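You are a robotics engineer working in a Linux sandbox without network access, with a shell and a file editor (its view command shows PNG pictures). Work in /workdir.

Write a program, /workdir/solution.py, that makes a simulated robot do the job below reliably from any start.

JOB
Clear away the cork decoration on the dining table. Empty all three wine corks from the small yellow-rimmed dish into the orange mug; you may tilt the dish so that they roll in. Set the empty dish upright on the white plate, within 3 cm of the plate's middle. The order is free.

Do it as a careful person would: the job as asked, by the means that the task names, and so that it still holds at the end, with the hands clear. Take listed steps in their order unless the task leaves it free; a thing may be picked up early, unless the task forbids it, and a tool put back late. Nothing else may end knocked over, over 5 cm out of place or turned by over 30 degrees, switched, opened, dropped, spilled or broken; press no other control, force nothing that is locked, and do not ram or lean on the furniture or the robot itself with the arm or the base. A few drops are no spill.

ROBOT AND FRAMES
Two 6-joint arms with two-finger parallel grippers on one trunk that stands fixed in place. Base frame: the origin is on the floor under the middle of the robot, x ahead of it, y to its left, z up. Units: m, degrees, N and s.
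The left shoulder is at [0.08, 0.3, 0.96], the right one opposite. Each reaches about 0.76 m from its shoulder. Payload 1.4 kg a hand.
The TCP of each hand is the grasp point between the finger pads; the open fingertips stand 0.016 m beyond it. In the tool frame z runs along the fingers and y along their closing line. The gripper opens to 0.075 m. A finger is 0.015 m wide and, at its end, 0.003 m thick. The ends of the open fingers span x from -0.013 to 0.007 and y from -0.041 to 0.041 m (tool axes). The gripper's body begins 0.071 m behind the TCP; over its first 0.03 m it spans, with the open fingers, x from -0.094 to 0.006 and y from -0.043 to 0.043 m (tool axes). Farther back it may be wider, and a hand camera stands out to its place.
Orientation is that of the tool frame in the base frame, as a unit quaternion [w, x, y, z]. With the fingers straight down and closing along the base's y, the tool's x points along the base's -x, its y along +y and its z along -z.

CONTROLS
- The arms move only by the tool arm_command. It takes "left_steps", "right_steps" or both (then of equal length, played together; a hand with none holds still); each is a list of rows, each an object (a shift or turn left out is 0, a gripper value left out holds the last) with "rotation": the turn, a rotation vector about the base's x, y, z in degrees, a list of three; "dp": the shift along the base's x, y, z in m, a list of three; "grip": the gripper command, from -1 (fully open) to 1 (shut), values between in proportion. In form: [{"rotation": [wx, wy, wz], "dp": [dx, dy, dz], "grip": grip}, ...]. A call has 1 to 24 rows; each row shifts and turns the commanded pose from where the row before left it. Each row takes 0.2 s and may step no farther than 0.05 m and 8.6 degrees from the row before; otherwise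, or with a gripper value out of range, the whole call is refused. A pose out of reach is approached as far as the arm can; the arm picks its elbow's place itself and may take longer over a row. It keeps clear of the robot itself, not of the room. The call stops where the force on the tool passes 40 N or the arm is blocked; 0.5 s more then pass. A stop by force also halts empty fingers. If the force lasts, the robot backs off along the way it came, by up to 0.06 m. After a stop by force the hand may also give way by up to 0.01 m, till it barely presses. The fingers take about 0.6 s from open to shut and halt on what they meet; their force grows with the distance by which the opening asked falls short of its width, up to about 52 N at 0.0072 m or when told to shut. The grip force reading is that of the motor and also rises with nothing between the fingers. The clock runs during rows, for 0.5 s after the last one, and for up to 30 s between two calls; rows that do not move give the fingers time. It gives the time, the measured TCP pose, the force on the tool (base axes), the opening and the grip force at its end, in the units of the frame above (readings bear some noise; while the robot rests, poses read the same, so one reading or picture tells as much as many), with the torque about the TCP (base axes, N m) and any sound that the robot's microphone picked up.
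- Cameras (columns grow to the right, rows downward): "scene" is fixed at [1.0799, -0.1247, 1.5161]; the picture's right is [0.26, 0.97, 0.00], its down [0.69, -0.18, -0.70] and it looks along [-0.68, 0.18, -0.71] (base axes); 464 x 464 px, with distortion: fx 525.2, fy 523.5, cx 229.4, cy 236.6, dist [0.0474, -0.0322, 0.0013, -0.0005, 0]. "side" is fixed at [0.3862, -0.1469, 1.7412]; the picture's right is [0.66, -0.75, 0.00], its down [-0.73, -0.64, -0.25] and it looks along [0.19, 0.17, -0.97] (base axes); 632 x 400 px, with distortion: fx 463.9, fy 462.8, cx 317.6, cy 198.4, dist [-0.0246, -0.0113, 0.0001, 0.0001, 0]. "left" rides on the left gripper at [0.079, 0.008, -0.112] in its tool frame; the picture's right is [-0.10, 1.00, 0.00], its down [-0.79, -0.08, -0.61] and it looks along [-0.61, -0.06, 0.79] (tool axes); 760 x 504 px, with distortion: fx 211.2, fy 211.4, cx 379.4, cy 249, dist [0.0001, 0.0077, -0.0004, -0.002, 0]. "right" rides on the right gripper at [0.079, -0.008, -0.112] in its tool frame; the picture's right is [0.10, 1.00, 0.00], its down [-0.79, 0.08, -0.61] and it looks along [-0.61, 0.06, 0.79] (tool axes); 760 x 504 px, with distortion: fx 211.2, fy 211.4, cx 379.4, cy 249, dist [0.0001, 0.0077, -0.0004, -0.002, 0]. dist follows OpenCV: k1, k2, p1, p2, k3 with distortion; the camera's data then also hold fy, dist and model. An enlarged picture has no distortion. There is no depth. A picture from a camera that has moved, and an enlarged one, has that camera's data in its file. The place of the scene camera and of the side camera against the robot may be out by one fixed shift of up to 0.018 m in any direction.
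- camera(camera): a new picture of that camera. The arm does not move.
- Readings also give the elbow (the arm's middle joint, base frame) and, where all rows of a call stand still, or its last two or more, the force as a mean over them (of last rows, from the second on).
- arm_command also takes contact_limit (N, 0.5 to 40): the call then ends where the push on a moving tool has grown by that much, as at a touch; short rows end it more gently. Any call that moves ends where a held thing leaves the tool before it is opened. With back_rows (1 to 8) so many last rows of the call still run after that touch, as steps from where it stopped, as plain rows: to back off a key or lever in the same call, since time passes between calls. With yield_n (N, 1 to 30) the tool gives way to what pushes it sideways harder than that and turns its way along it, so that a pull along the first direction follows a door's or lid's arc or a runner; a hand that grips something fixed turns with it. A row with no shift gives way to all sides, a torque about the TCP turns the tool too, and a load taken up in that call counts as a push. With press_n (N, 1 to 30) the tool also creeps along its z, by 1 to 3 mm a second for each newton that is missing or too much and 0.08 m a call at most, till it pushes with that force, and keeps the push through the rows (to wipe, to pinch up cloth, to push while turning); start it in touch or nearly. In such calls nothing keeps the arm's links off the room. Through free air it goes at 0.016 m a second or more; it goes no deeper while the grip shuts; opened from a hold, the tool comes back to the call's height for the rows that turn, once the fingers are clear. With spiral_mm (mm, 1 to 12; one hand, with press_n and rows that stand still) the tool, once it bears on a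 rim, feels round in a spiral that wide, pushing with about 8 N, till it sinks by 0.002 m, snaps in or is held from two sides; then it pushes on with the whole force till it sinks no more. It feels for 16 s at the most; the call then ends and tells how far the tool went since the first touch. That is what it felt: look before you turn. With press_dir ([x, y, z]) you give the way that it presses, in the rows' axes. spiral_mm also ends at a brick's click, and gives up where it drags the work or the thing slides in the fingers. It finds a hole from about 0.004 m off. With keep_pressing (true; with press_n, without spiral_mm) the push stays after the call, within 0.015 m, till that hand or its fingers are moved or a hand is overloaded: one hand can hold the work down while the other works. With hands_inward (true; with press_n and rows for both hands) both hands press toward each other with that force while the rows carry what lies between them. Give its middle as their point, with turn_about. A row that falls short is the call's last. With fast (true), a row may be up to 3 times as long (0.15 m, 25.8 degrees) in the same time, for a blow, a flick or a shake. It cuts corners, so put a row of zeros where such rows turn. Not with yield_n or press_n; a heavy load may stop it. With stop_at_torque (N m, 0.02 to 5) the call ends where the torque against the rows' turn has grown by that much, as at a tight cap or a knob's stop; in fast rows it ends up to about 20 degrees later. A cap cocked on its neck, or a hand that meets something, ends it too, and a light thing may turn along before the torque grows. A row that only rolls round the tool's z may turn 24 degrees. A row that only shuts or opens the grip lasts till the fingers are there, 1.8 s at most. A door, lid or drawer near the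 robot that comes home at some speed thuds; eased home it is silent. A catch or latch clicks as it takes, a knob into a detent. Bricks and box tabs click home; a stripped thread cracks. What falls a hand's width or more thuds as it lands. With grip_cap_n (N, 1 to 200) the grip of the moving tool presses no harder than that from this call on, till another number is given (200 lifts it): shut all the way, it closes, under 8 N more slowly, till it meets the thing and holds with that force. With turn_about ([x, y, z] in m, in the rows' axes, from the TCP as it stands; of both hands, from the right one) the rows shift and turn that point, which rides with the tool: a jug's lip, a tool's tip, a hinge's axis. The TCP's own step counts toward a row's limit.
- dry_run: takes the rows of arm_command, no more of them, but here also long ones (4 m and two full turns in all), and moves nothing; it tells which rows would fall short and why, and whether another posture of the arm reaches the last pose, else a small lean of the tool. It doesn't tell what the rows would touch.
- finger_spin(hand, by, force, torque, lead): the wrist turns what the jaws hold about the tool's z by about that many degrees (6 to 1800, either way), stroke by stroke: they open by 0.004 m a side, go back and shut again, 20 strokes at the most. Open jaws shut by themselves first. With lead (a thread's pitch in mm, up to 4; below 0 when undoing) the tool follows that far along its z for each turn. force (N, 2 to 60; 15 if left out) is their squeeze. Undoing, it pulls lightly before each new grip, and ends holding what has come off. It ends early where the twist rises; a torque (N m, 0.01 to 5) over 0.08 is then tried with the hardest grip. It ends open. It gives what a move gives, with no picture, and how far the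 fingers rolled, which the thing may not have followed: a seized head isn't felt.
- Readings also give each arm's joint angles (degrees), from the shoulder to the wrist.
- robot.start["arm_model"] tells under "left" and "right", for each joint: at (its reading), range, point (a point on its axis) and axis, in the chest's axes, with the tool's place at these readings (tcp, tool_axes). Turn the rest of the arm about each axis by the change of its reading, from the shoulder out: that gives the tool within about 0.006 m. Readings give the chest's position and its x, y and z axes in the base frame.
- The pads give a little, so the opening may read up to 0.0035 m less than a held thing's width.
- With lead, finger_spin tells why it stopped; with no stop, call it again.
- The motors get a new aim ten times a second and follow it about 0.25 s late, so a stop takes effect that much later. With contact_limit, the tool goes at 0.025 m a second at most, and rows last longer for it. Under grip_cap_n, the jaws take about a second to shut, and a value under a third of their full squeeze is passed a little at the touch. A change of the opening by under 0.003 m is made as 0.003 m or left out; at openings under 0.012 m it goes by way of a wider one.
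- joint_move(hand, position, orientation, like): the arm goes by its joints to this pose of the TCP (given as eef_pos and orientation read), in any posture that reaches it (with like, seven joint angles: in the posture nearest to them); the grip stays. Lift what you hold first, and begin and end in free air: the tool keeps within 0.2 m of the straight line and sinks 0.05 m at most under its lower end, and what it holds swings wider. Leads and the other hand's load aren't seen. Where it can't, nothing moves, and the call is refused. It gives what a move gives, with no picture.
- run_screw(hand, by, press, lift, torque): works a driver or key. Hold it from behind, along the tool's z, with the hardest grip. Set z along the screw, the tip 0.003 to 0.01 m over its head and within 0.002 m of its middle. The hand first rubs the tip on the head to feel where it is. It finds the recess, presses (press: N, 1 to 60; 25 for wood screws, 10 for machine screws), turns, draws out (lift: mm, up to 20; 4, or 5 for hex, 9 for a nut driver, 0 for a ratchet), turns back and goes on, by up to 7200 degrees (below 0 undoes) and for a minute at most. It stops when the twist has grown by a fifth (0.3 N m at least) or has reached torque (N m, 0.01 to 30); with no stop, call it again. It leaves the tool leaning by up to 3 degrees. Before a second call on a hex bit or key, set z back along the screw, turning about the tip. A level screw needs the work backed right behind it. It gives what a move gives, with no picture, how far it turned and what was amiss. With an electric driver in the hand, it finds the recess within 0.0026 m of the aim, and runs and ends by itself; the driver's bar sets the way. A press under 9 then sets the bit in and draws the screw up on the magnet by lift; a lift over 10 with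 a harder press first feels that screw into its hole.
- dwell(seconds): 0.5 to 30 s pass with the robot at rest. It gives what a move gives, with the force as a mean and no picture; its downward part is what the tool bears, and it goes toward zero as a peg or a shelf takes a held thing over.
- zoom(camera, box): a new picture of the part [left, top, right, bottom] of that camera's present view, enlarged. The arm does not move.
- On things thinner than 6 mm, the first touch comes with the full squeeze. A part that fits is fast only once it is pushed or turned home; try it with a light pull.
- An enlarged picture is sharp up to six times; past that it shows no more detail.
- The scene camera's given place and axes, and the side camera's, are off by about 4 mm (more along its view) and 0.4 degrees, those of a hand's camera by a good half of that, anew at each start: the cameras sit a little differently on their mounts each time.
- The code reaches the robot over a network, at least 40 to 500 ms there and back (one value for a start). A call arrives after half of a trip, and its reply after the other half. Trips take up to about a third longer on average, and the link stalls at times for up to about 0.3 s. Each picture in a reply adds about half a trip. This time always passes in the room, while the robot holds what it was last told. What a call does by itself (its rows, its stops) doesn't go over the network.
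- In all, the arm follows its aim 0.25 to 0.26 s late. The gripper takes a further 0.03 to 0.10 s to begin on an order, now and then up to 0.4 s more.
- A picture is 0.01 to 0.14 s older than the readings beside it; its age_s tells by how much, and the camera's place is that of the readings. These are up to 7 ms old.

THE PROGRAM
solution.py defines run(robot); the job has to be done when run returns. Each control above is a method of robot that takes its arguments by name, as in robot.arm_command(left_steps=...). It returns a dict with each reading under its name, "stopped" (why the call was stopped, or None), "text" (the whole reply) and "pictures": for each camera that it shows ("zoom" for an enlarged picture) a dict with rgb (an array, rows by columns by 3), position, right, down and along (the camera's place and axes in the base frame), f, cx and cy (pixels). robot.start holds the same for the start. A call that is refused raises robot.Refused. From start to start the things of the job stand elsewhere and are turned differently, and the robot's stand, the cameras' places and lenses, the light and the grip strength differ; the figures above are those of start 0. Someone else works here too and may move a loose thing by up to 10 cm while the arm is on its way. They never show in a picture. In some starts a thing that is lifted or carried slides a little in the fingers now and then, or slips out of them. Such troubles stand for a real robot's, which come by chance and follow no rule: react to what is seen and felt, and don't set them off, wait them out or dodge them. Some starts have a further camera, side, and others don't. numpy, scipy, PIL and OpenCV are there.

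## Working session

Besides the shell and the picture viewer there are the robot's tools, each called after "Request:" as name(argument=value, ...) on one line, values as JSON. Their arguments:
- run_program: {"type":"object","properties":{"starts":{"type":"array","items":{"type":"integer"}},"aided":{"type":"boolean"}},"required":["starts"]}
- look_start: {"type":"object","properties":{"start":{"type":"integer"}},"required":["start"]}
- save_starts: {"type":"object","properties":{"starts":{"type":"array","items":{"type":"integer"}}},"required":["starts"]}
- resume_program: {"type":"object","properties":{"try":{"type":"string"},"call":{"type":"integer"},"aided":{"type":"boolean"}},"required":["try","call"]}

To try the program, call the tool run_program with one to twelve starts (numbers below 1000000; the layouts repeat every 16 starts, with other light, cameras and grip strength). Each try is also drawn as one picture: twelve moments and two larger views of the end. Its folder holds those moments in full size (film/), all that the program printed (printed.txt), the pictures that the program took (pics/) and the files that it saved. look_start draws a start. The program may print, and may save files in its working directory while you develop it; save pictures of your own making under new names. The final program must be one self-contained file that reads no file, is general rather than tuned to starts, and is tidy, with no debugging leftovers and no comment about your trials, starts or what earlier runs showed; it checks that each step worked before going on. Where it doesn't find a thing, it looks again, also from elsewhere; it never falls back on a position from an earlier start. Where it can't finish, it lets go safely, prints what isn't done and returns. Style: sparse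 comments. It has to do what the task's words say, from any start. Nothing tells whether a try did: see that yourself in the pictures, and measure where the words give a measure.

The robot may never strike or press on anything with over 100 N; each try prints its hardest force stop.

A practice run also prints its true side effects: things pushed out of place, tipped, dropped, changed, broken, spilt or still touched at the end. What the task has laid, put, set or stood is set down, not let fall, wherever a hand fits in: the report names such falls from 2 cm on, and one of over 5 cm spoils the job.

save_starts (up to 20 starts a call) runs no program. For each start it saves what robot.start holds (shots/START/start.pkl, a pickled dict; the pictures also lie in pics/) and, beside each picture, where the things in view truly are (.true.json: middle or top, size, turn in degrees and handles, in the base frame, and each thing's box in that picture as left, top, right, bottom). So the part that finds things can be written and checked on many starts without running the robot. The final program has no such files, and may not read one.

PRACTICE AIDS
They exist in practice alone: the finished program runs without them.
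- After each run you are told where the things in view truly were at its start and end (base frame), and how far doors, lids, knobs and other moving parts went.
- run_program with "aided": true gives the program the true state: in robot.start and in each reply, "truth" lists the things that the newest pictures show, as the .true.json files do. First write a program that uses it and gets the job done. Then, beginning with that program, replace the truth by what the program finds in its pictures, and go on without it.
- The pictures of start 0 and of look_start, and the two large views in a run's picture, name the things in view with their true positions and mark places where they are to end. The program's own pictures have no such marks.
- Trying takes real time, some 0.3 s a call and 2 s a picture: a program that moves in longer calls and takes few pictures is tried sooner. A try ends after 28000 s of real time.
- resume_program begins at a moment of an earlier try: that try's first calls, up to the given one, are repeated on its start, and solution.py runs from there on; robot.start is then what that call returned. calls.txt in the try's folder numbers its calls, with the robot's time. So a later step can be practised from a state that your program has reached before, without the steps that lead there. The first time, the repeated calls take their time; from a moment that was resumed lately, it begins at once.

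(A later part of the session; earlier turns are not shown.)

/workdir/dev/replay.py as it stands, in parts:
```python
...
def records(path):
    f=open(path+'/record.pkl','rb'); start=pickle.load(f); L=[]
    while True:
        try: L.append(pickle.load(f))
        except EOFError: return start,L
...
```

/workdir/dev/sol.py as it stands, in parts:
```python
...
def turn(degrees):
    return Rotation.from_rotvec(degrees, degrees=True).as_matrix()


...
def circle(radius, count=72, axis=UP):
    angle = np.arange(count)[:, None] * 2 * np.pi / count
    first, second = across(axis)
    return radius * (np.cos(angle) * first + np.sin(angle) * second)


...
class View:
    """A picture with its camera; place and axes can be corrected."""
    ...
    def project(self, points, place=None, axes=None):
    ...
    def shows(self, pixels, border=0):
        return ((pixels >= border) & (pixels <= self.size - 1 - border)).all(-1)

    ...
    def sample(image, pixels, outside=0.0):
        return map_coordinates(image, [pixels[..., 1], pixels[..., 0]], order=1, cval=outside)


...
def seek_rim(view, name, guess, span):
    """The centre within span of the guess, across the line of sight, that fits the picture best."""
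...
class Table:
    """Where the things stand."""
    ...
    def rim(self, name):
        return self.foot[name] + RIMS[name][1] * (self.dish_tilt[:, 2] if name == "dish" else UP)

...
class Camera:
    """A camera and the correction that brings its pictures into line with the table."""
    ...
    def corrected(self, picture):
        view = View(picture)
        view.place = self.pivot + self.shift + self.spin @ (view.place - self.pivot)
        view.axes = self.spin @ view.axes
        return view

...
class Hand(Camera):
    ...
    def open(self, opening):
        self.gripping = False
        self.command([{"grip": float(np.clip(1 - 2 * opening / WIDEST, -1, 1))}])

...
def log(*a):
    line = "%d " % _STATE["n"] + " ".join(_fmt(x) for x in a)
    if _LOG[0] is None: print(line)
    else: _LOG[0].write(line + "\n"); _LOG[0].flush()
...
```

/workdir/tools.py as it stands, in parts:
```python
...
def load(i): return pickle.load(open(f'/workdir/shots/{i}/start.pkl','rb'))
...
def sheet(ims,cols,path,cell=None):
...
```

```bash
cd /workdir/dev && cat p4_plan.py; cat replay.py; cat wrap.py; cat ../tools.py | head -60; ls ../runs | tail -40
```

```text
# ---------------------------------------------------------------- shapes and reach

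class Turned:
    """Signed distance from a round body that stands on the table."""

    CELL = 0.0005

    def __init__(self, profile):
        solid = np.zeros((500, 400), np.uint8)
        cv2.fillPoly(solid, [np.round((np.asarray(profile) + [0, 0.03]) / self.CELL).astype(np.int32)], 1)
        self.field = self.CELL * (cv2.distanceTransform(1 - solid, cv2.DIST_L2, 5)
                                  - cv2.distanceTransform(solid, cv2.DIST_L2, 5))

    def distance(self, offsets):
        row = np.clip((offsets[..., 2] + 0.03) / self.CELL + 0.5, 0, 499).astype(int)
        column = np.minimum(np.hypot(offsets[..., 0], offsets[..., 1]) / self.CELL + 0.5, 399).astype(int)
        return self.field[row, column]


BODIES = {
    "dish": Turned(np.vstack([BOWL_INNER, BOWL_OUTER[::-1]])),
    "mug": Turned([[0, 0], [0.0385, 0], [0.0385, 0.09], [0.034, 0.09], [0.034, 0.045], [0, 0.045]]),
    "plate": Turned([[0, 0], [0.055, 0], [0.09, 0.018], *PLATE_TOP[::-1]]),
    "glass": Turned([[0, 0], [0.036, 0], [0.036, 0.1], [0, 0.1]]),
}
TALL = ("mug", "glass")
BEARINGS = circle(1, 36)


class Table:
    """Where the things stand."""

    def __init__(self):
        self.height = USUAL_TABLE_HEIGHT
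        self.foot = {}
        self.handles = BEARINGS
        self.dish_tilt = np.eye(3)

    def rim(self, name):
        return self.foot[name] + RIMS[name][1] * (self.dish_tilt[:, 2] if name == "dish" else UP)

    def rims(self, *names):
        return {name: self.rim(name) for name in names if name in self.foot}

    def dish_at_plate(self):
        return "plate" in self.foot and norm((self.foot["dish"] - self.foot["plate"])[:2]) < 0.14

    def dish_upright(self):
        return self.dish_tilt[2, 2] > np.cos(np.radians(10))

    def dish_placed(self):
        return self.dish_upright() and norm((self.foot["dish"] - self.foot["plate"])[:2]) < 0.022

    def mistaken(self, name, eye, centre):
        """Whether what looks like the dish's rim is in line with the mug's, or the other way round."""
        other = {"dish": "mug", "mug": "dish"}.get(name)
        return other in self.foot and norm(np.cross(unit(centre - eye), self.rim(other) - eye)) < 0.015

    def ground(self, radius=0.36):
        """Points on the table and the plate, all around the dish and the mug."""
        side = np.arange(-radius, radius, 0.004)
        offsets = grid(side, side, [0.0])
        points = (self.foot["dish"] + self.foot["mug"]) / 2 + offsets[norm(offsets) < radius]
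        points[:, 2] = self.height + np.interp(norm((points - self.foot["plate"])[:, :2]), *PLATE_TOP.T, right=0)
        return points[np.minimum(*(norm((points - self.foot[name])[:, :2]) for name in ("dish", "mug"))) > 0.046]

    def landmarks(self, eye, names):
        """The rims, out of those named, that are level and not mostly hidden from an eye."""
        rims = {}
        for name, centre in self.rims(*names).items():
            if name == "glass" or name == "dish" and self.dish_at_plate():
                continue
            if name == "mug" or self.hidden(eye, centre + circle(RIMS[name][0], 16), ("mug",)).mean() < 0.5:
                rims[name] = centre
        return rims

    def distance(self, points, names):
        gap = np.full(points.shape[:-1], 1.0)
        for name in names:
            if name == "top":
                gap = np.minimum(gap, points[..., 2] - self.height)
            elif name in self.foot:
                offsets = points - self.foot[name]
                gap = np.minimum(gap, BODIES[name].distance(offsets @ self.dish_tilt if name == "dish" else offsets))
                if name == "mug":
                    gap = np.minimum(gap, self.handle_distance(offsets))
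        return gap

    def handle_distance(self, offsets):
        along = (offsets @ self.handles.T).max(-1)
        aside = np.sqrt(np.maximum(norm(offsets[..., :2]) ** 2 - along ** 2, 0))
        flat = corner_distance(np.abs(along - 0.057) - 0.02, aside - 0.012)
        return corner_distance(flat, offsets[..., 2] - 0.083)

    def hidden(self, eyes, points, names=TALL):
        """Whether a tall thing stands between each eye and point."""
        sight = unit(eyes - points)
        steps = np.arange(0.01, 0.2, 0.006).reshape((-1,) + (1,) * sight.ndim)
        return self.distance(points + steps * sight, names).min(0) < 0.003


# Sections of a finger in the tool frame: z, x from, x to, thickness.
FINGER = np.array([[0.016, -0.003, 0.005, 0.003], [0.008, -0.008, 0.007, 0.004], [0, -0.013, 0.008, 0.005],
                   [-0.015, -0.024, 0.008, 0.009], [-0.03, -0.038, 0.008, 0.016], [-0.045, -0.056, 0.008, 0.021],
                   [-0.06, -0.088, 0.008, 0.024], [-0.075, -0.09, 0.008, 0.024]])
FINGER_POINTS = np.array([
    [x, y, z] for z in (0.016, 0.012, 0.007, 0.001, -0.006, -0.014, -0.023, -0.034, -0.046, -0.06, -0.075)
    for low, high, thick in [[np.interp(-z, -FINGER[:, 0], FINGER[:, k]) for k in (1, 2, 3)]]
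    for x in np.linspace(low, high, 3 if z > -0.02 else 4) for y in (0, thick)])
BODY_POINTS = np.vstack([
    grid(np.linspace(-0.094, 0.008, 4), np.linspace(-0.05, 0.05, 4), [-0.072, -0.095]),
    *[circle(radius, 10) + [-0.044, 0, z] for radius, z in ((0.035, -0.12), (0.06, -0.15), (0.06, -0.19))],
    grid([0.072, 0.1], [-0.02, 0.02], [-0.105, -0.135]), grid([0.01, 0.03, 0.05], [0.0], [-0.122])])
CAMERA = np.array([0.079, 0.0, -0.112])
WIDEST = 0.075


def finger_points(opening):
    one = FINGER_POINTS + [0, opening / 2, 0]
    return np.vstack([one, one * [1, -1, 1]])


def hand_points(opening):
    return np.vstack([finger_points(opening), BODY_POINTS])


def placed(points, places, axes):
    """Tool-frame points at each of the poses."""
    return places[..., None, :] + points @ np.swapaxes(axes, -1, -2)


def frames(y, z):
    return np.stack([np.cross(y, z), y, z], -1)


def leaning(heading, pitch, roll, lean=0):
    """Tool axes: fingers down, tipped outward by pitch along the heading, sideways by lean, and rolled."""
    angles = np.stack(np.broadcast_arrays(heading, 180 - np.asarray(pitch), lean, roll), -1)
    spin = Rotation.from_euler("ZYX", angles[..., :3], degrees=True).as_matrix()
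    return spin @ turn(angles[..., 3:] * UP)


class Linkage:
    """An arm's kinematics: heading, three pitch joints, wrist yaw and roll, in degrees."""

    def __init__(self, model, chest):
        point, axis = np.array(model["point"]) + chest, np.array(model["axis"])
        tcp, tool = np.array(model["tcp"]) + chest, np.array(model["tool_axes"]).T
        wrist = point[6] + axis[6] * ((point[5] - point[6]) @ axis[6])
        self.base = np.array([*point[0][:2], point[1][2]])
        self.offset = norm(point[1] - self.base)
        self.links = norm(np.diff([point[1], point[3], point[4], wrist], axis=0))
        self.wrist = (wrist - tcp) @ tool
        ranges = np.array(model["range"])[[0, 1, 3, 4, 5, 6]]
        self.limits = ranges - ranges.mean(1, keepdims=True)
        pitch_zero = np.array(model["at"])[[1, 3, 4]] - self.joints(tcp, tool)[1:4]
        self.limits[1:4] = ranges[1:4] - pitch_zero[:, None]
        self.limits[2, 0] = 18

    def heading(self, point):
        return np.degrees(np.arctan2(point[..., 1] - self.base[1], point[..., 0] - self.base[0]))

    def joints(self, places, axes):
        wrist = places + axes @ self.wrist
        heading = self.heading(wrist)
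        local = turn(-heading[..., None] * UP) @ axes
        pitch = np.arctan2(local[..., 0, 2], local[..., 2, 2]) % (2 * np.pi)
        yaw, roll = -np.arcsin(np.clip(local[..., 1, 2], -1, 1)), np.arctan2(local[..., 1, 0], local[..., 1, 1])
        upper, fore, short = self.links
        out = norm((wrist - self.base)[..., :2]) - self.offset - short * np.sin(pitch)
        rise = wrist[..., 2] - self.base[2] - short * np.cos(pitch)
        bend = np.arccos(np.clip((out ** 2 + rise ** 2 - upper ** 2 - fore ** 2) / (2 * upper * fore), -1, 1))
        shoulder = np.arctan2(out, rise) - np.arctan2(fore * np.sin(bend), upper + fore * np.cos(bend))
        return np.stack([heading, *np.degrees([shoulder, bend, pitch - shoulder - bend, yaw, roll])], -1)

    def pose(self, joints):
        pitches = np.cumsum(joints[..., 1:4], -1)
        axes = leaning(joints[..., 0], 180 - pitches[..., 2], joints[..., 5], joints[..., 4])
        out, heading = self.offset + np.sin(np.radians(pitches)) @ self.links, np.radians(joints[..., 0])
        wrist = np.stack([out * np.cos(heading), out * np.sin(heading), np.cos(np.radians(pitches)) @ self.links], -1)
        return self.base + wrist - axes @ self.wrist, axes

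    def margin(self, places, axes):
        """Degrees left to the nearest joint limit or to a stretched elbow."""
        joints = self.joints(places, axes)
        return np.minimum(joints - self.limits[:, 0], self.limits[:, 1] - joints).min(-1)


# ---------------------------------------------------------------- plans

STANDOFF = 0.035
TRAVEL = 0.15


@dataclass
class Plan:
    score: float
    hand: object
    place: np.ndarray
    axes: np.ndarray
    opening: float
    aim: object = None

    def back(self, distance):
        return self.place - distance * self.axes[:, 2]


def over(places, height):
    return np.concatenate([places[..., :2], np.maximum(places[..., 2:], height)], -1)


def way_in(table, places, axes, standoff=STANDOFF):
    """TCP places from a grasp back along the fingers and then up to travel height."""
    backs = [places - share * standoff * axes[..., 2] for share in (0, 0.3, 0.6, 1)]
    top = over(backs[-1], table.height + TRAVEL)
    return np.stack(backs + [backs[-1] + share * (top - backs[-1]) for share in (0.25, 0.5, 1)])


def reach_score(hand, way, axes):
    margin = np.min([hand.margin(places, axes) for places in (way[0], way[3], way[-1])], 0)
    return np.where(margin > 5, -0.12 * np.maximum(22 - margin, 0), -np.inf)


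def room_score(gap):
    """Marks for the distance from things that the hand must not touch."""
    return np.where(gap > 0.004, -300 * np.maximum(0.02 - gap, 0), -np.inf)


def sight_score(table, places, axes, point):
    """Marks for how well the hand camera sees what lies around a point."""
    eyes = places + axes @ CAMERA
    covered = table.hidden(eyes[:, None], point + circle(RIMS["dish"][0], 8)).mean(1)
    return -6 * covered - 15 * np.maximum(0.5 - unit(eyes - point)[:, 2], 0)


def novelty(places, axes, tried):
    """A deduction for poses like ones that have failed."""
    marks = np.zeros(len(places))
    for plan in tried:
        marks -= 3 * (norm(places - plan.place) < 0.012) * (np.einsum("nij,ij->n", axes, plan.axes) > 2.75)
    return marks


def plan_cork(hand, table, corks, index, tried):
    """The best grasp of one cork by one hand, across its middle or by its two ends."""
    cork, others = corks[index], corks[:index] + corks[index + 1:]
    pitch, lean = grid(np.arange(-5, 56, 5.0), np.arange(-30, 31, 7.5)).T
    fingers = leaning(hand.linkage.heading(cork.centre), pitch, 0, lean)[..., 2]
    fingers = fingers[np.abs(fingers @ cork.axis) < 0.995]
    sideways = unit(np.cross(fingers, cork.axis))
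    endways = np.cross(cork.axis, sideways)
    endways = endways[np.unique(np.round(endways @ across(cork.axis)[0] / 0.06), return_index=True)[1]]
    kinds = [(frames(sign * sideways, fingers), 2 * CORK_RADIUS, slide, gap, 0.007)
             for sign, slide, gap in product((1, -1), (-0.007, 0, 0.007), (0.0045, 0.008))]
    kinds += [(frames(sign * np.tile(cork.axis, (len(endways), 1)), endways), 2 * CORK_HALF, 0, gap, short)
              for sign, gap, short in product((1, -1), (0.0045, 0.007), (0.007, 0.01))]
    pinned = sum(other.distance(cork.surface() + 0.008 * UP).min() < -0.003 for other in others)
    best = None
    for axes, width, slide, gap, short in kinds:
        places = cork.centre + slide * cork.axis - axes @ [0, 0, short]
        score = reach_score(hand, way_in(table, places, axes), axes)
        keep = np.isfinite(score) & (axes[:, 2, 2] < -0.5)
        if not keep.any():
            continue
        places, axes, score = places[keep], axes[keep], score[keep]
        way, opening = way_in(table, places, axes), width + 2 * gap
        tips = placed(finger_points(opening), way[:3], axes)
        firm = table.distance(tips, ("dish", "plate", "top")).min((0, 2))
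        loose = np.min([np.ones(len(places))] + [other.distance(tips).min((0, 2)) for other in others], 0)
        score += room_score(np.minimum(table.distance(placed(hand_points(opening), way, axes), TALL).min((0, 2)),
                                       table.distance(placed(BODY_POINTS, places, axes), ("dish", "top")).min(1)))
        score -= 700 * np.maximum(0.004 - firm, 0) + 400 * (0.008 - gap)
        score -= 500 * np.maximum(0.005 - loose, 0) + 700 * np.maximum(-loose, 0)
        score -= 4 * (1 + axes[:, 2, 2]) + 3 * axes[:, 2, 1] ** 2
        score -= 100 * abs(slide) + 300 * (short - 0.007) + 6 * pinned
        score += sight_score(table, way[3], axes, cork.centre + 0.01 * UP) + novelty(places, axes, tried)
        k = score.argmax()
        if np.isfinite(score[k]) and (best is None or score[k] > best.score):
            best = Plan(score[k], hand, places[k], axes[k], opening, (cork, width))
    return best


def load_of(plan, corks):
    """The cork aimed at and any neighbour that the same grasp may catch by its ends, in the tool frame."""
    cork, width = plan.aim
    jaws = placed(finger_points(width), plan.place, plan.axes)
    return [Cork((other.centre - plan.place) @ plan.axes, other.axis @ plan.axes) for other in corks
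            if other is cork or abs(other.axis @ plan.axes[:, 1]) > 0.9 and other.distance(jaws).min() < 0.008]


def plan_drop(hand, table, load, width, tried):
    """The lowest clear pose that has the load in the middle of the mug's mouth."""
    rim, cargo = table.rim("mug"), np.vstack([cork.surface() for cork in load])
    pitch, lean, roll, rise = grid(np.arange(0, 71, 5.0), [-15, 0, 15], np.arange(-105, 106, 15.0),
                                   np.arange(-0.012, 0.025, 0.004)).T
    axes = leaning(hand.linkage.heading(rim), pitch, roll, lean)
    places = rim + rise[:, None] * UP - axes @ cargo.mean(0)
    top = over(places, table.height + TRAVEL)
    margin = np.minimum(hand.margin(places, axes), hand.margin(top, axes))
    keep = margin > 5
    if not keep.any():
        return None
    places, axes, rise, roll, margin = (a[keep] for a in (places, axes, rise, roll, margin))
    opening = width + 0.008
    mouth = table.distance(placed(np.vstack([hand_points(opening), cargo]), places, axes), ("mug",)).min(1)
    score = room_score(table.distance(placed(hand_points(opening), places, axes), ("glass", "top")).min(1))
    score += np.where(mouth > 0.002, -1000 * np.maximum(0.007 - mouth, 0), -np.inf)
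    score -= 150 * rise + 0.12 * np.maximum(22 - margin, 0) + 3 * (1 + axes[:, 2, 2]) + 3 * axes[:, 2, 1] ** 2
    score -= 15 * np.maximum(0.45 - unit(places + axes @ CAMERA - rim)[:, 2], 0)
    score += novelty(places, axes, tried) - 0.006 * np.abs(roll - hand.joints()[5])
    k = score.argmax()
    return Plan(score[k], hand, places[k], axes[k], opening) if np.isfinite(score[k]) else None


WALL_SLOPE = 26.0
PINCH_OPEN, PINCH_RELEASE = 0.024, 0.018
RETREAT = 0.07


def plan_setting(hand, table, offsets, axes):
    """For each hold on the level dish: the marks, TCP place and axes of its best pose on the plate."""
    best = np.full(len(axes), -np.inf), np.zeros_like(offsets), axes.copy()
    middle = table.foot["plate"] + WELL * UP
    inward = unit((hand.linkage.base - middle) * [1, 1, 0])
    for angle, short in product(np.arange(-90, 91, 7.5), (0, 0.007, 0.014)):
        spin = turn(angle * UP)
        places, turned = middle + short * inward + offsets @ spin.T, spin @ axes
        way = way_in(table, places, turned, RETREAT)
        score = reach_score(hand, way, turned) - 0.01 * abs(angle) - 12000 * short ** 2
        good = np.flatnonzero(score > best[0])
        if not len(good):
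            continue
        points = placed(hand_points(PINCH_RELEASE), np.vstack([way[:, good], [places[good] + 0.03 * UP]]), turned[good])
        score[good] += room_score(table.distance(points, TALL).min((0, 2)))
        score[good] += room_score(0.11 - (points - middle)[..., 0].max((0, 2)))
        score[good] -= 700 * np.maximum(0.004 - table.distance(points[0], ("plate", "top")).min(1), 0)
        better = score > best[0]
        for kept, new in zip(best, (score, places, turned)):
            kept[better] = new[better]
    return best


def pinch_axes(out, slope, swing, sign):
    """Tool axes with the pads flat on a wall that leans outward by the slope, swung in the wall's plane."""
    slope, swing = np.radians(slope)[..., None], np.radians(swing)[:, None]
    down, face = -np.sin(slope) * out - np.cos(slope) * UP, np.cos(slope) * out - np.sin(slope) * UP
    return frames(sign[:, None] * face, np.cos(swing) * down + np.sin(swing) * np.cross(UP, out))


def plan_dish(hand, table, tried):
    """The best pinch on the dish's wall that also lets this hand set it on the plate."""
    foot, tilt = table.foot["dish"], table.dish_tilt
    bearing, misfit, swing, sign = grid(np.arange(-105, 106, 7.5) + 180 + hand.linkage.heading(foot),
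                                        [-8, 0, 8, 16], np.arange(-45, 46, 15.0), [1, -1]).T
    out = np.stack([np.cos(np.radians(bearing)), np.sin(np.radians(bearing)), 0 * bearing], 1)
    axes, held = tilt @ pinch_axes(out, WALL_SLOPE + misfit, swing, sign), pinch_axes(out, WALL_SLOPE, swing, sign)
    wall = 0.0437 * out + 0.021 * UP
    places, offsets = foot + wall @ tilt.T - 0.006 * axes[..., 2], wall - 0.006 * held[..., 2]
    score = reach_score(hand, way_in(table, places, axes), axes) - 0.15 * np.abs(misfit) - 0.0006 * swing ** 2
    keep = np.isfinite(score)
    if not keep.any():
        return None
    places, axes, offsets, held, score = (a[keep] for a in (places, axes, offsets, held, score))
    way = way_in(table, places, axes)
    points = placed(hand_points(PINCH_OPEN), np.vstack([way, [places + 0.04 * UP]]), axes)
    score += room_score(table.distance(points, TALL).min((0, 2)))
    score -= 700 * np.maximum(0.004 - table.distance(points[0], ("plate", "top")).min(1), 0)
    score += sight_score(table, way[3], axes, table.rim("dish")) + novelty(places, axes, tried)
    keep = np.argsort(-score)[:250]
    score = score[keep] + plan_setting(hand, table, offsets[keep], held[keep])[0]
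    k = keep[score.argmax()]
    return Plan(score.max(), hand, places[k], axes[k], PINCH_OPEN) if np.isfinite(score.max()) else None


def plan_carry(hand, table, offset, axes, start, setting):
    """The lowest clear way for the level dish from its foot's place to over the setting: TCP places and axes."""
    share = np.linspace(0, 1, 13)[:, None]
    spins = turn(share * turn_of(setting.axes @ axes.T))
    end = setting.place - spins[-1] @ offset
    aside = unit(np.cross(UP, end - start))
    body = np.vstack([circle(radius, 12) + z * UP for radius, z in BOWL_OUTER[1::2]])
    best, most = None, -np.inf
    for height, bow in product((0.035, 0.07, 0.125), (0, 0.03, -0.03, 0.06, -0.06, 0.1, -0.1)):
        feet = start + share * (end - start) + bow * np.sin(np.pi * share) * aside
        feet[:, 2] = table.height + height
        places, turned = feet + spins @ offset, spins @ axes
        points = np.concatenate([placed(hand_points(0.004), places, turned), feet[:, None] + body], 1)
        gaps = table.distance(points, TALL).min(1)
        score = -400 * max(min(0.022, gaps[0], gaps[-1]) - gaps.min(), 0) - 60 * height - 5 * abs(bow)
        score -= max(5 - hand.margin(places, turned).min(), 0)
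        if score > most:
            best, most = list(zip(places, turned)), score
    return best


import pickle, numpy as np, sys
def records(path):
    f=open(path+'/record.pkl','rb'); start=pickle.load(f); L=[]
    while True:
        try: L.append(pickle.load(f))
        except EOFError: return start,L
class End(BaseException): pass
class Replay:
    class Refused(Exception): pass
    def __init__(s,path,stop=None):
        s.start,s.L=records(path); s.i=0; s.stop=stop or len(s.L)
    def __getattr__(s,name):
        def call(**k):
            import sol
            if s.i>=s.stop or s.L[s.i][0]!=name: raise End((s.i,name))
            s.i+=1; sol._STATE['n']=s.i; return s.L[s.i-1][2]
        return call


# ======== development wrapper
import pickle as _pk, time as _tm, traceback as _tb
_LOG = [None]; _STATE = {"clock": 0, "n": 0}
def _fmt(x):
    if isinstance(x, np.ndarray): return "[" + " ".join(_fmt(v) for v in x) + "]"
    if isinstance(x, (float, np.floating)): return "%.1f" % x if abs(x) >= 1.5 else "%.4f" % x if abs(x) < 1 else "%.2f" % x
    if isinstance(x, dict): return "{" + " ".join("%s:%.2f" % kv for kv in x.items()) + "}"
    if isinstance(x, (list, tuple)): return "(" + " ".join(_fmt(v) for v in x) + ")"
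    if isinstance(x, Rim): return "Rim" + _fmt((x.centre, x.normal, x.share))
    return str(x)
def log(*a):
    line = "%d " % _STATE["n"] + " ".join(_fmt(x) for x in a)
    if _LOG[0] is None: print(line)
    else: _LOG[0].write(line + "\n"); _LOG[0].flush()
class _Recorder:
    def __init__(self, robot):
        self.robot, self.Refused = robot, robot.Refused
        self.start = dict(robot.start)
        if NO_SIDE: self.start["pictures"] = {k: v for k, v in robot.start["pictures"].items() if k != "side"}
        self.file = open("record.pkl", "wb"); _pk.dump(self.start, self.file)
    def __getattr__(self, name):
        def call(**k):
            r = getattr(self.robot, name)(**k); _STATE["n"] += 1
            _pk.dump((name, k, r), self.file); self.file.flush()
            if r.get("stopped"): log("STOPPED", r["stopped"])
            if name == "arm_command":
                heard = [l for l in r["text"].split("\n") if "sound" in l.lower() or "hear" in l.lower()]
                if heard: log("HEARD", heard)
            return r
        return call
_run = run
def run(robot):
    _LOG[0] = open("log.txt", "w"); t = _tm.process_time()
    try: _run(_Recorder(robot))
    except Exception: log(_tb.format_exc()); print(_tb.format_exc()[-600:])
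    log("cpu", _tm.process_time() - t)


FAULT = None
_drop = Job.drop_cork
_faults = [0, 0]
def _faulty_drop(self, hand, load, width):
    if "cork" in FAULT and not _faults[0]:
        _faults[0] = 1
        rnd = np.random.default_rng(int(abs(hand.robot.start["left_eef_pos"][0]) * 1e4) + int(abs(hand.pivot[1]) * 1e4))
        plan = plan_drop(hand, self.table, load, width, [])
        hand.rise()
        share = rnd.uniform(0.25, 0.8)
        at = hand.place + share * (over(plan.place, hand.place[2]) - hand.place) + rnd.normal(0, 0.02, 3) * [1, 1, 0]
        hand.go((at, hand.axes))
        hand.open(0.06); hand.shut(20)
        log("FAULT", share, at)
        raise Setback("injected slip")
    if "blind" in FAULT and _faults[0] < 3:
        _faults[0] += 1
        _open = hand.open
        def refuse(*a): raise Setback("injected blindness")
        self.watch.align = refuse
        try: return _drop(self, hand, load, width)
        finally: del self.watch.align
    return _drop(self, hand, load, width)
Job.drop_cork = _faulty_drop
_set = Job.set_dish
def _faulty_set(self, hand, hold):
    if "dish" in FAULT and not _faults[1]:
        _faults[1] = 1
        rnd = np.random.default_rng(int(abs(hand.robot.start["left_eef_pos"][0]) * 1e4) + int(abs(hand.pivot[1]) * 1e4))
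        offset, axes = level_hold(hand, hold)
        scores, places, turned = plan_setting(hand, self.table, offset[None], axes[None])
        if not np.isfinite(scores[0]): return _set(self, hand, hold)
        way = plan_carry(hand, self.table, offset, axes, hand.place - offset, Plan(0, hand, places[0], turned[0], 0))
        k = int(rnd.integers(6, 12))
        hand.ease(*way[0], UP); hand.go(*way[1:k + 1], stride=0.02)
        hand.open(0.03); hand.go((hand.place - 0.02 * hand.axes[:, 2], hand.axes)); hand.shut(45)
        log("FAULT", k, hand.place)
        raise Setback("injected slip")
    if "reach" in FAULT and _faults[1] < 3:
        _faults[1] += 1
        raise Setback("injected out of reach")
    if "lean" in FAULT: LEANS[:] = -10
    return _set(self, hand, hold)
Job.set_dish = _faulty_set
import pickle,json,glob,numpy as np
from PIL import Image
def load(i): return pickle.load(open(f'/workdir/shots/{i}/start.pkl','rb'))
def truth(i):
    T={}
    for f in sorted(glob.glob(f'/workdir/shots/{i}/pics/*.true.json')):
        for t in json.load(open(f))['things']:
            T[(t['name'],tuple(t['centre']))]=t
    return list(T.values())
def tget(i,name):
    r=[t for t in truth(i) if t['name']==name]
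    return r[0] if r else None
def sheet(ims,cols,path,cell=None):
    ims=[Image.fromarray(x) if isinstance(x,np.ndarray) else x for x in ims]
    if cell:
        ims=[x.resize((int(x.width*min(cell[0]/x.width,cell[1]/x.height)),int(x.height*min(cell[0]/x.width,cell[1]/x.height))),Image.LANCZOS) for x in ims]
    w=max(x.width for x in ims);h=max(x.height for x in ims)
    rows=(len(ims)+cols-1)//cols
    S=Image.new('RGB',(w*cols,h*rows))
    for k,x in enumerate(ims): S.paste(x,((k%cols)*w,(k//cols)*h))
    S.save(path)
015_start64
015_start65
015_start66
015_start67
015_start68
015_start71
016_start70
016_start72
016_start73
016_start74
016_start75
016_start77
016_start79
016_start80
017_start208
017_start209
017_start210
017_start211
017_start212
017_start213
017_start214
017_start215
017_start216
017_start217
017_start218
017_start219
018_start1506
018_start220
018_start221
018_start222
018_start223
018_start24118
018_start311277
018_start482910
018_start650004
018_start7319
018_start90533
018_start987654
019_start1506
019_start210
```

```bash
cd /workdir && ls runs/018_start1506/pics | head -12; python3 - <<'E'
import sys; sys.path.insert(0,'/workdir')
from tools import *
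import glob
fs=sorted(glob.glob('runs/018_start1506/pics/*.png'))
print(len(fs))
ims=[Image.open(f).convert('RGB') for f in fs[:14] if 'zoom' not in f][:8]
print([f[-16:] for f in fs[:14] if 'zoom' not in f][:8])
sheet(ims,4,'pics/a.png',(480,330))
E
```

```text
000_left.json
000_left.png
000_right.json
000_right.png
000_scene.json
000_scene.png
000_side.json
000_side.png
005_scene.json
005_scene.png
006_zoom.json
006_zoom.png
216
['ics/000_left.png', 'cs/000_right.png', 'cs/000_scene.png', 'ics/000_side.png', 'cs/005_scene.png', 'ics/010_side.png', 'cs/011_right.png', 'ics/012_left.png']
```

View /workdir/pics/a.png

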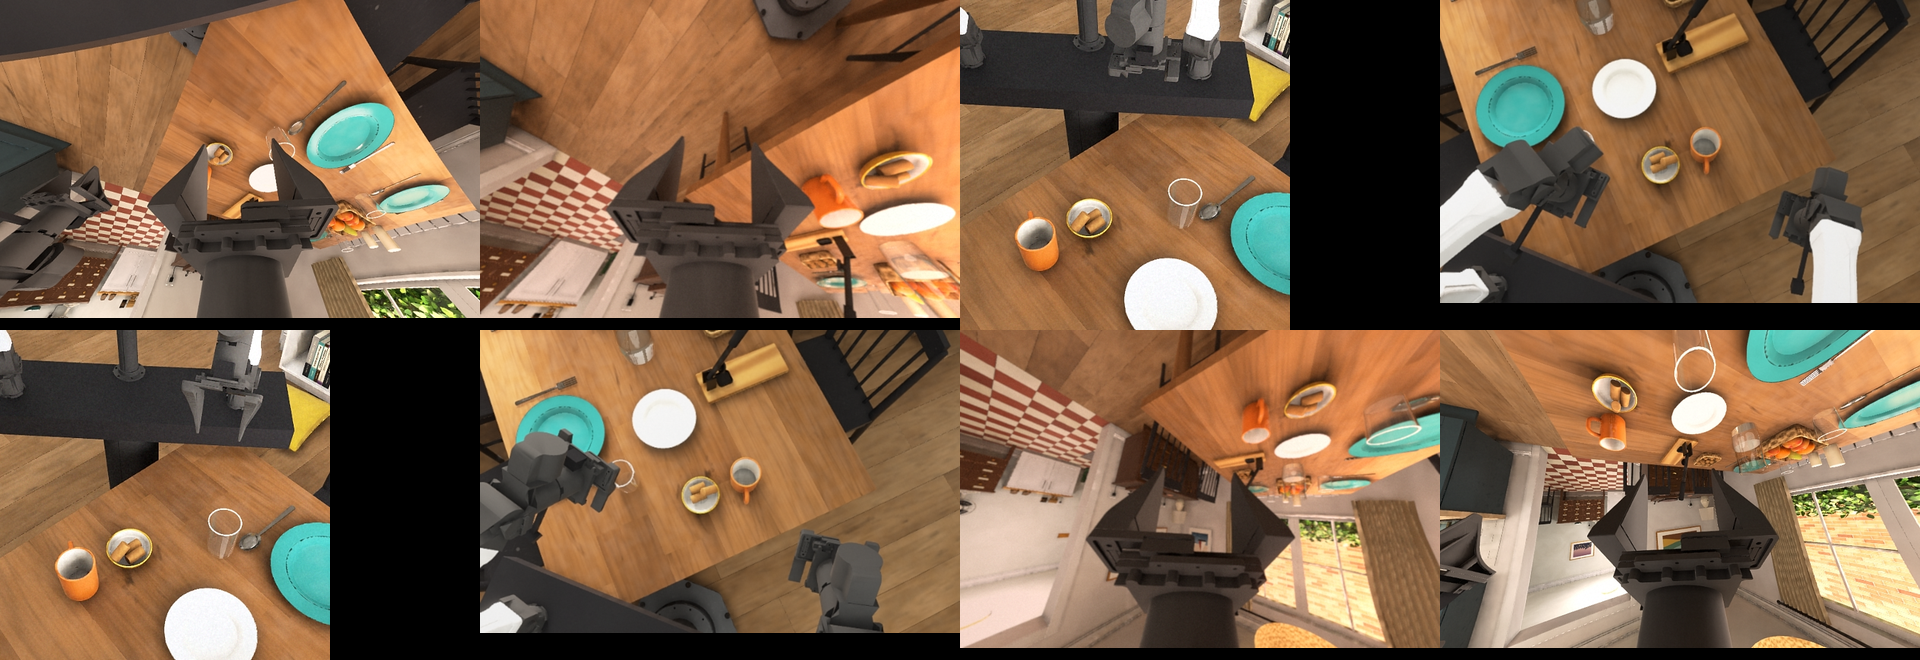

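```bash
cd /workdir/dev && cat > t_wb2.py <<'E'
import sys,glob,json,os,pickle; sys.path.insert(0,'/workdir')
import numpy as np, cv2
from PIL import Image
rows=[]; seen=set()
for d in sorted(glob.glob('/workdir/runs/*_start*'))+sorted(glob.glob('/workdir/shots/*')):
    s=d.split('start')[-1] if 'runs' in d else d.split('/')[-1]
    if s in seen: continue
    seen.add(s)
    for c in ('left','right'):
        f=d+'/pics/000_%s.png'%c
        if not os.path.exists(f): continue
        im=np.asarray(Image.open(f).convert('RGB'),float)
        g=im[410:500,340:420].reshape(-1,3); g0=np.median(g,0)
        g2=np.median(im[345:385,300:460].reshape(-1,3),0)
        later=[x for x in sorted(glob.glob(d+'/pics/*_%s.png'%c))[1:]]
        gl=[np.median(np.asarray(Image.open(x).convert('RGB'),float)[410:500,340:420].reshape(-1,3),0) for x in later[:8]]
        rows.append((s,c,g0,g2,np.array(gl)))
pickle.dump(rows,open('wb.pkl','wb'))
r=lambda g:np.log(g[...,[0,2]]/g[...,1:2])
rows.sort(key=lambda x:r(x[2])[0]-r(x[2])[1])
for x in rows[:6]+rows[len(rows)//2:len(rows)//2+3]+rows[-10:]:
    print(x[0],x[1],x[2],r(x[2]).round(2),r(x[3]).round(2),*(() if not len(x[4]) else (r(x[4]).mean(0).round(2),r(x[4]).std(0).round(3))))
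A=np.array([r(x[2]) for x in rows]); print(len(A),A.mean(0),A.std(0))
E
python3 t_wb2.py
```

```text
111 right [39. 45. 49.] [-0.14  0.09] [-0.15  0.07]
45 right [55. 60. 64.] [-0.09  0.06] [-0.07  0.05] [-0.05  0.04] [0.018 0.006]
222 left [53. 57. 58.] [-0.07  0.02] [-0.06  0.  ] [-0.06  0.01] [0.019 0.037]
72 left [50. 53. 54.] [-0.06  0.02] [-0.02  0.04] [-0.03  0.05] [0.026 0.026]
34 right [65. 67. 70.] [-0.03  0.04] [-0.03  0.03] [-0.01  0.02] [0.017 0.018]
45 left [41. 44. 44.] [-0.07  0.  ] [-0.05  0.  ] [-0.02 -0.02] [0.023 0.023]
220 left [66. 64. 61.] [ 0.03 -0.05] [ 0.05 -0.05] [ 0.07 -0.07] [0.032 0.042]
31 right [65. 62. 60.] [ 0.05 -0.03] [ 0.05 -0.05] [ 0.07 -0.07] [0.018 0.012]
10 right [52. 50. 48.] [ 0.04 -0.04] [ 0.06 -0.02]
650004 right [57. 53. 46.] [ 0.07 -0.14] [ 0.07 -0.14] [ 0.14 -0.19] [0.01  0.023]
74 left [61. 57. 49.] [ 0.07 -0.15] [ 0.08 -0.16] [ 0.14 -0.24] [0.034 0.057]
115 right [60. 54. 48.] [ 0.11 -0.12] [ 0.12 -0.1 ]
1506 left [58. 52. 46.] [ 0.11 -0.12] [ 0.13 -0.11] [ 0.23 -0.19] [0.017 0.013]
70 right [53. 48. 42.] [ 0.1  -0.13] [ 0.11 -0.13] [ 0.13 -0.15] [0.027 0.019]
9 right [43. 38. 34.] [ 0.12 -0.11] [ 0.12 -0.13]
59 right [52. 45. 41.] [ 0.14 -0.09] [ 0.15 -0.09] [ 0.22 -0.15] [0.037 0.027]
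218 right [71. 62. 55.] [ 0.14 -0.12] [ 0.14 -0.13] [ 0.19 -0.17] [0.017 0.021]
71 left [57. 49. 44.] [ 0.15 -0.11] [ 0.16 -0.12] [ 0.24 -0.19] [0.019 0.019]
1506 right [68. 56. 49.] [ 0.19 -0.13] [ 0.19 -0.15] [ 0.23 -0.16] [0.028 0.025]
234 [ 0.02699586 -0.0473598 ] [0.04322202 0.04300418]
```

```bash
cd /workdir && ls runs/018_start1506 runs/019_start1506 | grep -v png | head -30; cat runs/018_start1506/printed.txt; head -30 runs/018_start1506/calls.txt | cut -c1-150; cat runs/018_start1506/pics/011_right.json; cat dev/mug_data.py; cat dev/t_mug.py; du -sh runs; df -h . | tail -1
```

```text
runs/018_start1506:
calls.txt
film
pics
printed.txt
solution.py

runs/019_start1506:
calls.txt
film
log.txt
pics
printed.txt
record.pkl
solution.py
Setback: the dish is not where it was
Setback: the dish is not where it was
Setback: the dish is not where it was
Setback: the dish is not where it was
Setback: the fingers missed their hold
Setback: the dish is not where it was
Setback: the dish is not where it was
Setback: the dish is not where it was
1 1.0 s arm_command
2 3.5 s arm_command
3 5.7 s arm_command
4 5.8 s camera
5 6.1 s zoom
6 6.3 s zoom
7 6.6 s zoom
8 6.8 s zoom
9 7.0 s camera
10 7.3 s camera
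11 7.8 s camera
12 8.1 s zoom
13 8.3 s zoom
14 8.5 s zoom
15 8.7 s zoom
16 13.8 s arm_command
17 18.2 s arm_command
18 18.3 s camera
19 18.5 s camera
20 18.8 s camera
21 20.8 s arm_command
22 22.4 s arm_command
23 23.4 s arm_command
24 24.4 s arm_command
25 25.3 s arm_command
26 26.1 s arm_command
27 26.2 s camera
28 26.5 s camera
29 26.7 s camera
30 28.8 s arm_command
{"position": [0.2662, -0.2643, 1.0934], "right": [-0.2791, 0.9583, -0.0604], "down": [0.2085, 0.1218, 0.9704], "along": [0.9373, 0.2583, -0.2338], "f": 211.2, "cx": 379.4, "cy": 249.0, "fy": 211.4, "dist": [0.0001, 0.0077, -0.0004, -0.002, 0], "model": "radial", "age_s": 0.124}import glob, re, pickle, numpy as np
from replay import records
vec=lambda s: np.array([float(x) for x in s.split()])
out=[]
for d in sorted(glob.glob('../runs/009_*')+glob.glob('../runs/01[0-9]_*')):
    try: st,L=records(d)
    except Exception: continue
    foot={}; corr={}; on=0; k=0
    for line in open(d+'/log.txt'):
        m=re.match(r'(\d+) locate \w+ (\w+) \[(.*?)\]',line)
        if m: foot[m[2]]=vec(m[3])
        if re.match(r'\d+ drop ',line): on=1;k=0
        if 'release' in line or 'SETBACK' in line: on=0
        m=re.match(r'(\d+) register (left|right) \[(.*?)\] \[(.*?)\] \{(.*)\}',line)
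        if m:
            n,h=int(m[1]),m[2]; new=(vec(m[3]),vec(m[4])/1000)
            if on and h in corr and L[n-1][0]=='camera':
                r=L[n-1][2]; p=dict(r['pictures'][h]); p['rgb']=np.uint8(p['rgb'])
                out.append(dict(run=d[8:],n=n,k=k,pic=p,pivot=np.array([x[2] for x in L[:n] if h+'_eef_pos' in x[2]][-1][h+'_eef_pos']),before=corr[h],after=new,foot=dict(foot),shares=m[5])); k+=1
            corr[h]=new
pickle.dump(out,open('mug.pkl','wb')); print(len(out))
import sys,re,pickle; sys.path.insert(0,'..')
import sol; from sol import *
sol.log=lambda *a: None
from multiprocessing import Pool
D=pickle.load(open('mug.pkl','rb'))
class R: start={'pictures':{'x':{'position':[0,0,0]}}}
def one(e):
    t=Table(); t.foot=e['foot']; t.height=e['foot']['mug'][2]
    c=Camera(R,'x',t); c.doubt=lambda:(0.006,1.8); c.pivot=e['pivot']; c.spin=turn(e['before'][0]); c.shift=e['before'][1].copy()
    v=c.corrected(e['pic']); got={}
    sol.log=lambda *a: got.update(a[-1])
    names=c.register(v,('mug','plate') if e['k']<2 else ('mug',))
    err=t.rim('mug')-fit_rim([v],'mug',t.rim('mug'),0.004).centre if 'mug' in names else np.zeros(3)
    return got.get('mug',0), (c.shift+err)*1000
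if __name__=='__main__':
    with Pool(2) as p: res=p.map(one,D)
    pickle.dump(res,open(sys.argv[1],'wb'))
    for k in range(3):
        s=np.array([r[0] for r,e in zip(res,D) if e['k']==k]); print(k,len(s),'fail',(s==0).sum(),'pct',np.percentile(s,[5,10,25,50]).round(2))
    if len(sys.argv)>2:
        old=pickle.load(open(sys.argv[2],'rb'))
        d=np.array([a[1]-b[1] for a,b in zip(res,old) if a[0] and b[0]]); print('diff rms',np.sqrt((d**2).mean(0)).round(2),'max',np.abs(d).max(0).round(1))
        for a,b,e in zip(res,old,D):
            if e['k']<2 and (b[0]<0.45 or a[0]<0.5) or a[0] and b[0] and np.abs(a[1]-b[1]).max()>2.5: print(e['run'],e['n'],e['k'],round(b[0],2),round(a[0],2),(a[1]-b[1]).round(1))
14G	runs
/dev/vda        252G   17G   65G  21% /
```

```bash
cd /workdir/dev && cat > dish_data.py <<'E'
import glob, re, pickle, numpy as np
from replay import records
vec=lambda s: np.array([float(x) for x in s.split()])
out=[]; starts={}
for d in sorted(glob.glob('../runs/009_*')+glob.glob('../runs/01[0-9]_*')):
    try: st,L=records(d)
    except Exception: continue
    foot={}; corr={}; on=0; k=0
    starts[d[8:]]={c:dict(p,rgb=np.uint8(p['rgb'])) for c,p in st['pictures'].items()}
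    for line in open(d+'/log.txt'):
        m=re.match(r'(\d+) locate \w+ (\w+) \[(.*?)\]',line)
        if m: foot[m[2]]=vec(m[3])
        if re.match(r'\d+ plan ',line): on=1;k=0
        if 'shut' in line or 'SETBACK' in line: on=0
        if 'FAULT' in line: break
        m=re.match(r'(\d+) register (left|right) \[(.*?)\] \[(.*?)\] \{(.*)\}',line)
        if m:
            n,h=int(m[1]),m[2]; new=(vec(m[3]),vec(m[4])/1000)
            if on and h in corr and L[n-1][0]=='camera':
                r=L[n-1][2]; p=dict(r['pictures'][h]); p['rgb']=np.uint8(p['rgb'])
                out.append(dict(run=d[8:],n=n,k=k,hand=h,pic=p,pivot=np.array([x[2] for x in L[:n] if h+'_eef_pos' in x[2]][-1][h+'_eef_pos']),before=corr[h],after=new,foot=dict(foot),shares=m[5])); k+=1
            corr[h]=new
pickle.dump((out,starts),open('dish.pkl','wb')); print(len(out),len(starts))
E
time python3 dish_data.py
cat > t_wb3.py <<'E'
import sys,pickle; import sol; from sol import *
D,S=pickle.load(open('dish.pkl','rb'))
class R: start={'pictures':{'x':{'position':[0,0,0]}}}
r=lambda g:np.log(g[[0,2]]/g[1])
rows=[]
for e in D:
    if e['k']!=1: continue
    t=Table(); t.foot=e['foot']; c=Camera(R,'x',t); c.pivot=e['pivot']; c.spin=turn(e['after'][0]); c.shift=e['after'][1]
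    v=c.corrected(e['pic']); ctr=t.rim('dish')
    if 'dish' not in e['shares']:
        ctr,_=seek_rim(v,'dish',ctr,0.03)
    rgb=lambda u:np.stack([v.sample(v.rgb[...,k],u)[v.shows(u)] for k in range(3)],1)
    inn=rgb(v.project(ctr+circle(0.043))); inn=inn[inn[:,2]>=np.percentile(inn[:,2],60)]
    band=rgb(v.project(ctr+circle(0.0482))); band=band[(band[:,0]-band[:,2])>0.2*band[:,0]]
    wood=rgb(v.project(t.foot['dish']+circle(0.09))); wood=wood[(wood[:,0]-wood[:,2])>0.3*wood[:,0]]
    im=S[e['run']][e['hand']]['rgb'].astype(float); g=np.median(im[410:500,340:420].reshape(-1,3),0); g2=np.median(v.rgb[410:500,340:420].reshape(-1,3),0)
    allw=im.reshape(-1,3); allw=allw[(allw[:,0]-allw[:,2]>0.3*allw[:,0])&(allw[:,0]<250)&(allw[:,0]>80)]
    y=np.median((band[:,1]-band[:,2])/(band[:,0]-band[:,2]))
    rows.append((e['run'],e['hand'],np.r_[r(np.median(inn,0)),r(np.median(band,0)),r(np.median(wood,0)),r(g),r(g2),r(np.median(allw,0)),y]))
A=np.array([x[2] for x in rows]); np.set_printoptions(linewidth=200,precision=2,suppress=True)
print('inn band wood grip0 grip allwood y'); print(len(A)); print(A.mean(0)); print(A.std(0))
for nm,k in (('wood',4),('grip0',6),('grip',8),('allwood',10)):
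    print(nm,'resid inn',(A[:,:2]-A[:,k:k+2]).std(0),'band',(A[:,2:4]-A[:,k:k+2]).std(0))
for x in sorted(rows,key=lambda x:x[2][-1])[:16]: print(*x)
E
python3 t_wb3.py
```

```text
409 70
inn band wood grip0 grip allwood y
202
[ 0.04 -0.07  0.2  -0.8   0.38 -0.5   0.04 -0.06  0.09 -0.08  0.32 -0.44  0.7 ]
[0.05 0.05 0.06 0.15 0.05 0.06 0.05 0.05 0.07 0.06 0.05 0.04 0.07]
wood resid inn [0.04 0.05] band [0.04 0.16]
grip0 resid inn [0.04 0.04] band [0.04 0.16]
grip resid inn [0.05 0.05] band [0.05 0.16]
allwood resid inn [0.04 0.04] band [0.04 0.15]
019_start1506 right [ 0.17 -0.13  0.3  -0.63  0.55 -0.6   0.19 -0.13  0.21 -0.15  0.44 -0.49  0.44]
019_start1506 right [ 0.17 -0.13  0.31 -0.63  0.54 -0.62  0.19 -0.13  0.21 -0.15  0.44 -0.49  0.44]
019_start1506 right [ 0.2  -0.19  0.29 -0.43  0.53 -0.59  0.19 -0.13  0.23 -0.15  0.44 -0.49  0.44]
019_start1506 right [ 0.21 -0.18  0.29 -0.41  0.52 -0.6   0.19 -0.13  0.22 -0.15  0.44 -0.49  0.45]
019_start1506 right [ 0.18 -0.13  0.3  -0.59  0.56 -0.6   0.19 -0.13  0.22 -0.15  0.44 -0.49  0.45]
019_start1506 right [ 0.2  -0.18  0.3  -0.42  0.53 -0.59  0.19 -0.13  0.22 -0.15  0.44 -0.49  0.45]
019_start1506 right [ 0.11 -0.13  0.27 -0.52  0.53 -0.57  0.19 -0.13  0.19 -0.12  0.44 -0.49  0.46]
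019_start1506 right [ 0.11 -0.12  0.29 -0.4   0.54 -0.59  0.19 -0.13  0.19 -0.12  0.44 -0.49  0.47]
019_start1506 left [ 0.17 -0.13  0.31 -0.73  0.47 -0.53  0.11 -0.12  0.29 -0.24  0.39 -0.49  0.56]
015_start65 left [ 0.04 -0.05  0.34 -0.9   0.41 -0.53  0.04 -0.02  0.08 -0.06  0.32 -0.41  0.58]
013_start58 right [ 0.04 -0.21  0.27 -0.64  0.43 -0.53  0.08 -0.09  0.12 -0.1   0.34 -0.45  0.58]
015_start71 right [ 0.11 -0.12  0.31 -0.71  0.47 -0.51  0.05 -0.04  0.18 -0.13  0.35 -0.43  0.59]
015_start71 left [ 0.06 -0.08  0.31 -0.95  0.53 -0.59  0.15 -0.11  0.18 -0.12  0.45 -0.49  0.6 ]
014_start58 right [ 0.06 -0.22  0.26 -0.67  0.42 -0.54  0.08 -0.09  0.13 -0.1   0.34 -0.45  0.6 ]
015_start71 left [ 0.14 -0.13  0.34 -0.99  0.5  -0.56  0.15 -0.11  0.29 -0.22  0.45 -0.49  0.6 ]
015_start64 left [ 0.04 -0.11  0.41 -0.67  0.41 -0.57  0.06 -0.13  0.08 -0.13  0.35 -0.5   0.6 ]
real	0m12.520s
user	0m1.217s
sys	0m3.929s
```

```bash
cd /workdir/dev && cat > t_wb4.py <<'E'
import sys,pickle; import sol; from sol import *
D,S=pickle.load(open('dish.pkl','rb'))
class R: start={'pictures':{'x':{'position':[0,0,0]}}}
r=lambda g:np.log(g[[0,2]]/g[1])
def grey(im,lo=30,lim=0.22):
    p=cv2.blur(im.astype(np.float32),(5,5)).reshape(-1,3)
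    p=p[(p.min(1)>lo)&(p.max(1)<235)&(p.max(1)-p.min(1)<lim*(p.max(1)+p.min(1)))]
    return np.median(np.log(p[:,[0,2]]/p[:,1:2]),0)
def wood(v,foot):
    u=v.project(np.vstack([foot+circle(x) for x in (0.08,0.1,0.12,0.14)])); w=np.stack([v.sample(v.rgb[...,k],u)[v.shows(u)] for k in range(3)],1)
    w=w[(w[:,0]-w[:,2])>0.3*w[:,0]]; return r(np.median(w,0))
rows={c:[] for c in ('scene','side','hand')}; seen=set()
for e in D:
    if e['k']!=1: continue
    s=e['run'].split('start')[1]
    c=Camera(R,'x',None); c.pivot=e['pivot']; c.spin=turn(e['after'][0]); c.shift=e['after'][1]
    for cam,v in [(e['hand'],lambda:c.corrected(e['pic']))]+[(k,lambda k=k:View(S[e['run']][k])) for k in ('scene','side') if k in S[e['run']]]:
        if (s,cam) in seen: continue
        seen.add((s,cam)); im=S[e['run']][cam]['rgb']
        rows[cam if cam in rows else 'hand'].append(np.r_[wood(v(),e['foot']['dish']),grey(im),grey(im,15),grey(im,60),grey(im,30,0.15),int(s)])
np.set_printoptions(linewidth=200,precision=3,suppress=True)
for cam,A in rows.items():
    A=np.array(A); print(cam,len(A),'mean',A.mean(0)[:-1],'\n std',A.std(0)[:-1])
    for k in (2,4,6,8): print('  resid',(A[:,:2]-A[:,k:k+2]).mean(0),(A[:,:2]-A[:,k:k+2]).std(0))
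    print(A[np.argsort(A[:,0])[[0,-2,-1]]])
E
python3 t_wb4.py
```

```text
scene 61 mean [ 0.373 -0.484  0.043 -0.034  0.046 -0.037  0.047 -0.06   0.041 -0.028] 
 std [0.034 0.048 0.036 0.045 0.036 0.046 0.034 0.042 0.036 0.045]
  resid [ 0.33 -0.45] [0.017 0.026]
  resid [ 0.328 -0.447] [0.017 0.027]
  resid [ 0.326 -0.424] [0.016 0.025]
  resid [ 0.332 -0.455] [0.016 0.026]
[[ 0.298 -0.375 -0.018  0.034 -0.017  0.032  0.017 -0.04  -0.032  0.074 72.   ]
 [ 0.437 -0.599  0.1   -0.136  0.102 -0.138  0.098 -0.171  0.097 -0.117 30.   ]
 [ 0.462 -0.562  0.116 -0.086  0.119 -0.09   0.116 -0.101  0.113 -0.077 37.   ]]
side 47 mean [ 0.374 -0.485  0.032 -0.026  0.033 -0.027  0.032 -0.041  0.03  -0.022] 
 std [0.035 0.046 0.034 0.035 0.034 0.035 0.031 0.034 0.033 0.035]
  resid [ 0.342 -0.459] [0.013 0.021]
  resid [ 0.341 -0.458] [0.013 0.021]
  resid [ 0.342 -0.443] [0.013 0.024]
  resid [ 0.343 -0.463] [0.013 0.021]
[[ 0.306 -0.458 -0.034  0.007 -0.032  0.003 -0.018 -0.048 -0.036  0.01  63.   ]
 [ 0.425 -0.528  0.069 -0.045  0.072 -0.047  0.07  -0.057  0.068 -0.041 19.   ]
 [ 0.511 -0.624  0.176 -0.127  0.177 -0.128  0.159 -0.138  0.169 -0.116  5.   ]]
hand 94 mean [ 0.377 -0.492  0.046 -0.058  0.046 -0.058  0.053 -0.073  0.042 -0.052] 
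 std [0.044 0.048 0.042 0.038 0.042 0.039 0.039 0.037 0.04  0.037]
  resid [ 0.332 -0.434] [0.014 0.024]
  resid [ 0.331 -0.433] [0.014 0.024]
  resid [ 0.324 -0.419] [0.014 0.022]
  resid [ 0.335 -0.439] [0.015 0.024]
[[   0.277   -0.385   -0.042    0.008   -0.042    0.008   -0.031   -0.008   -0.049    0.019   45.   ]
 [   0.51    -0.576    0.191   -0.141    0.191   -0.141    0.185   -0.145    0.161   -0.11  1506.   ]
 [   0.529   -0.575    0.182   -0.121    0.184   -0.12     0.181   -0.143    0.161   -0.101   71.   ]]
```

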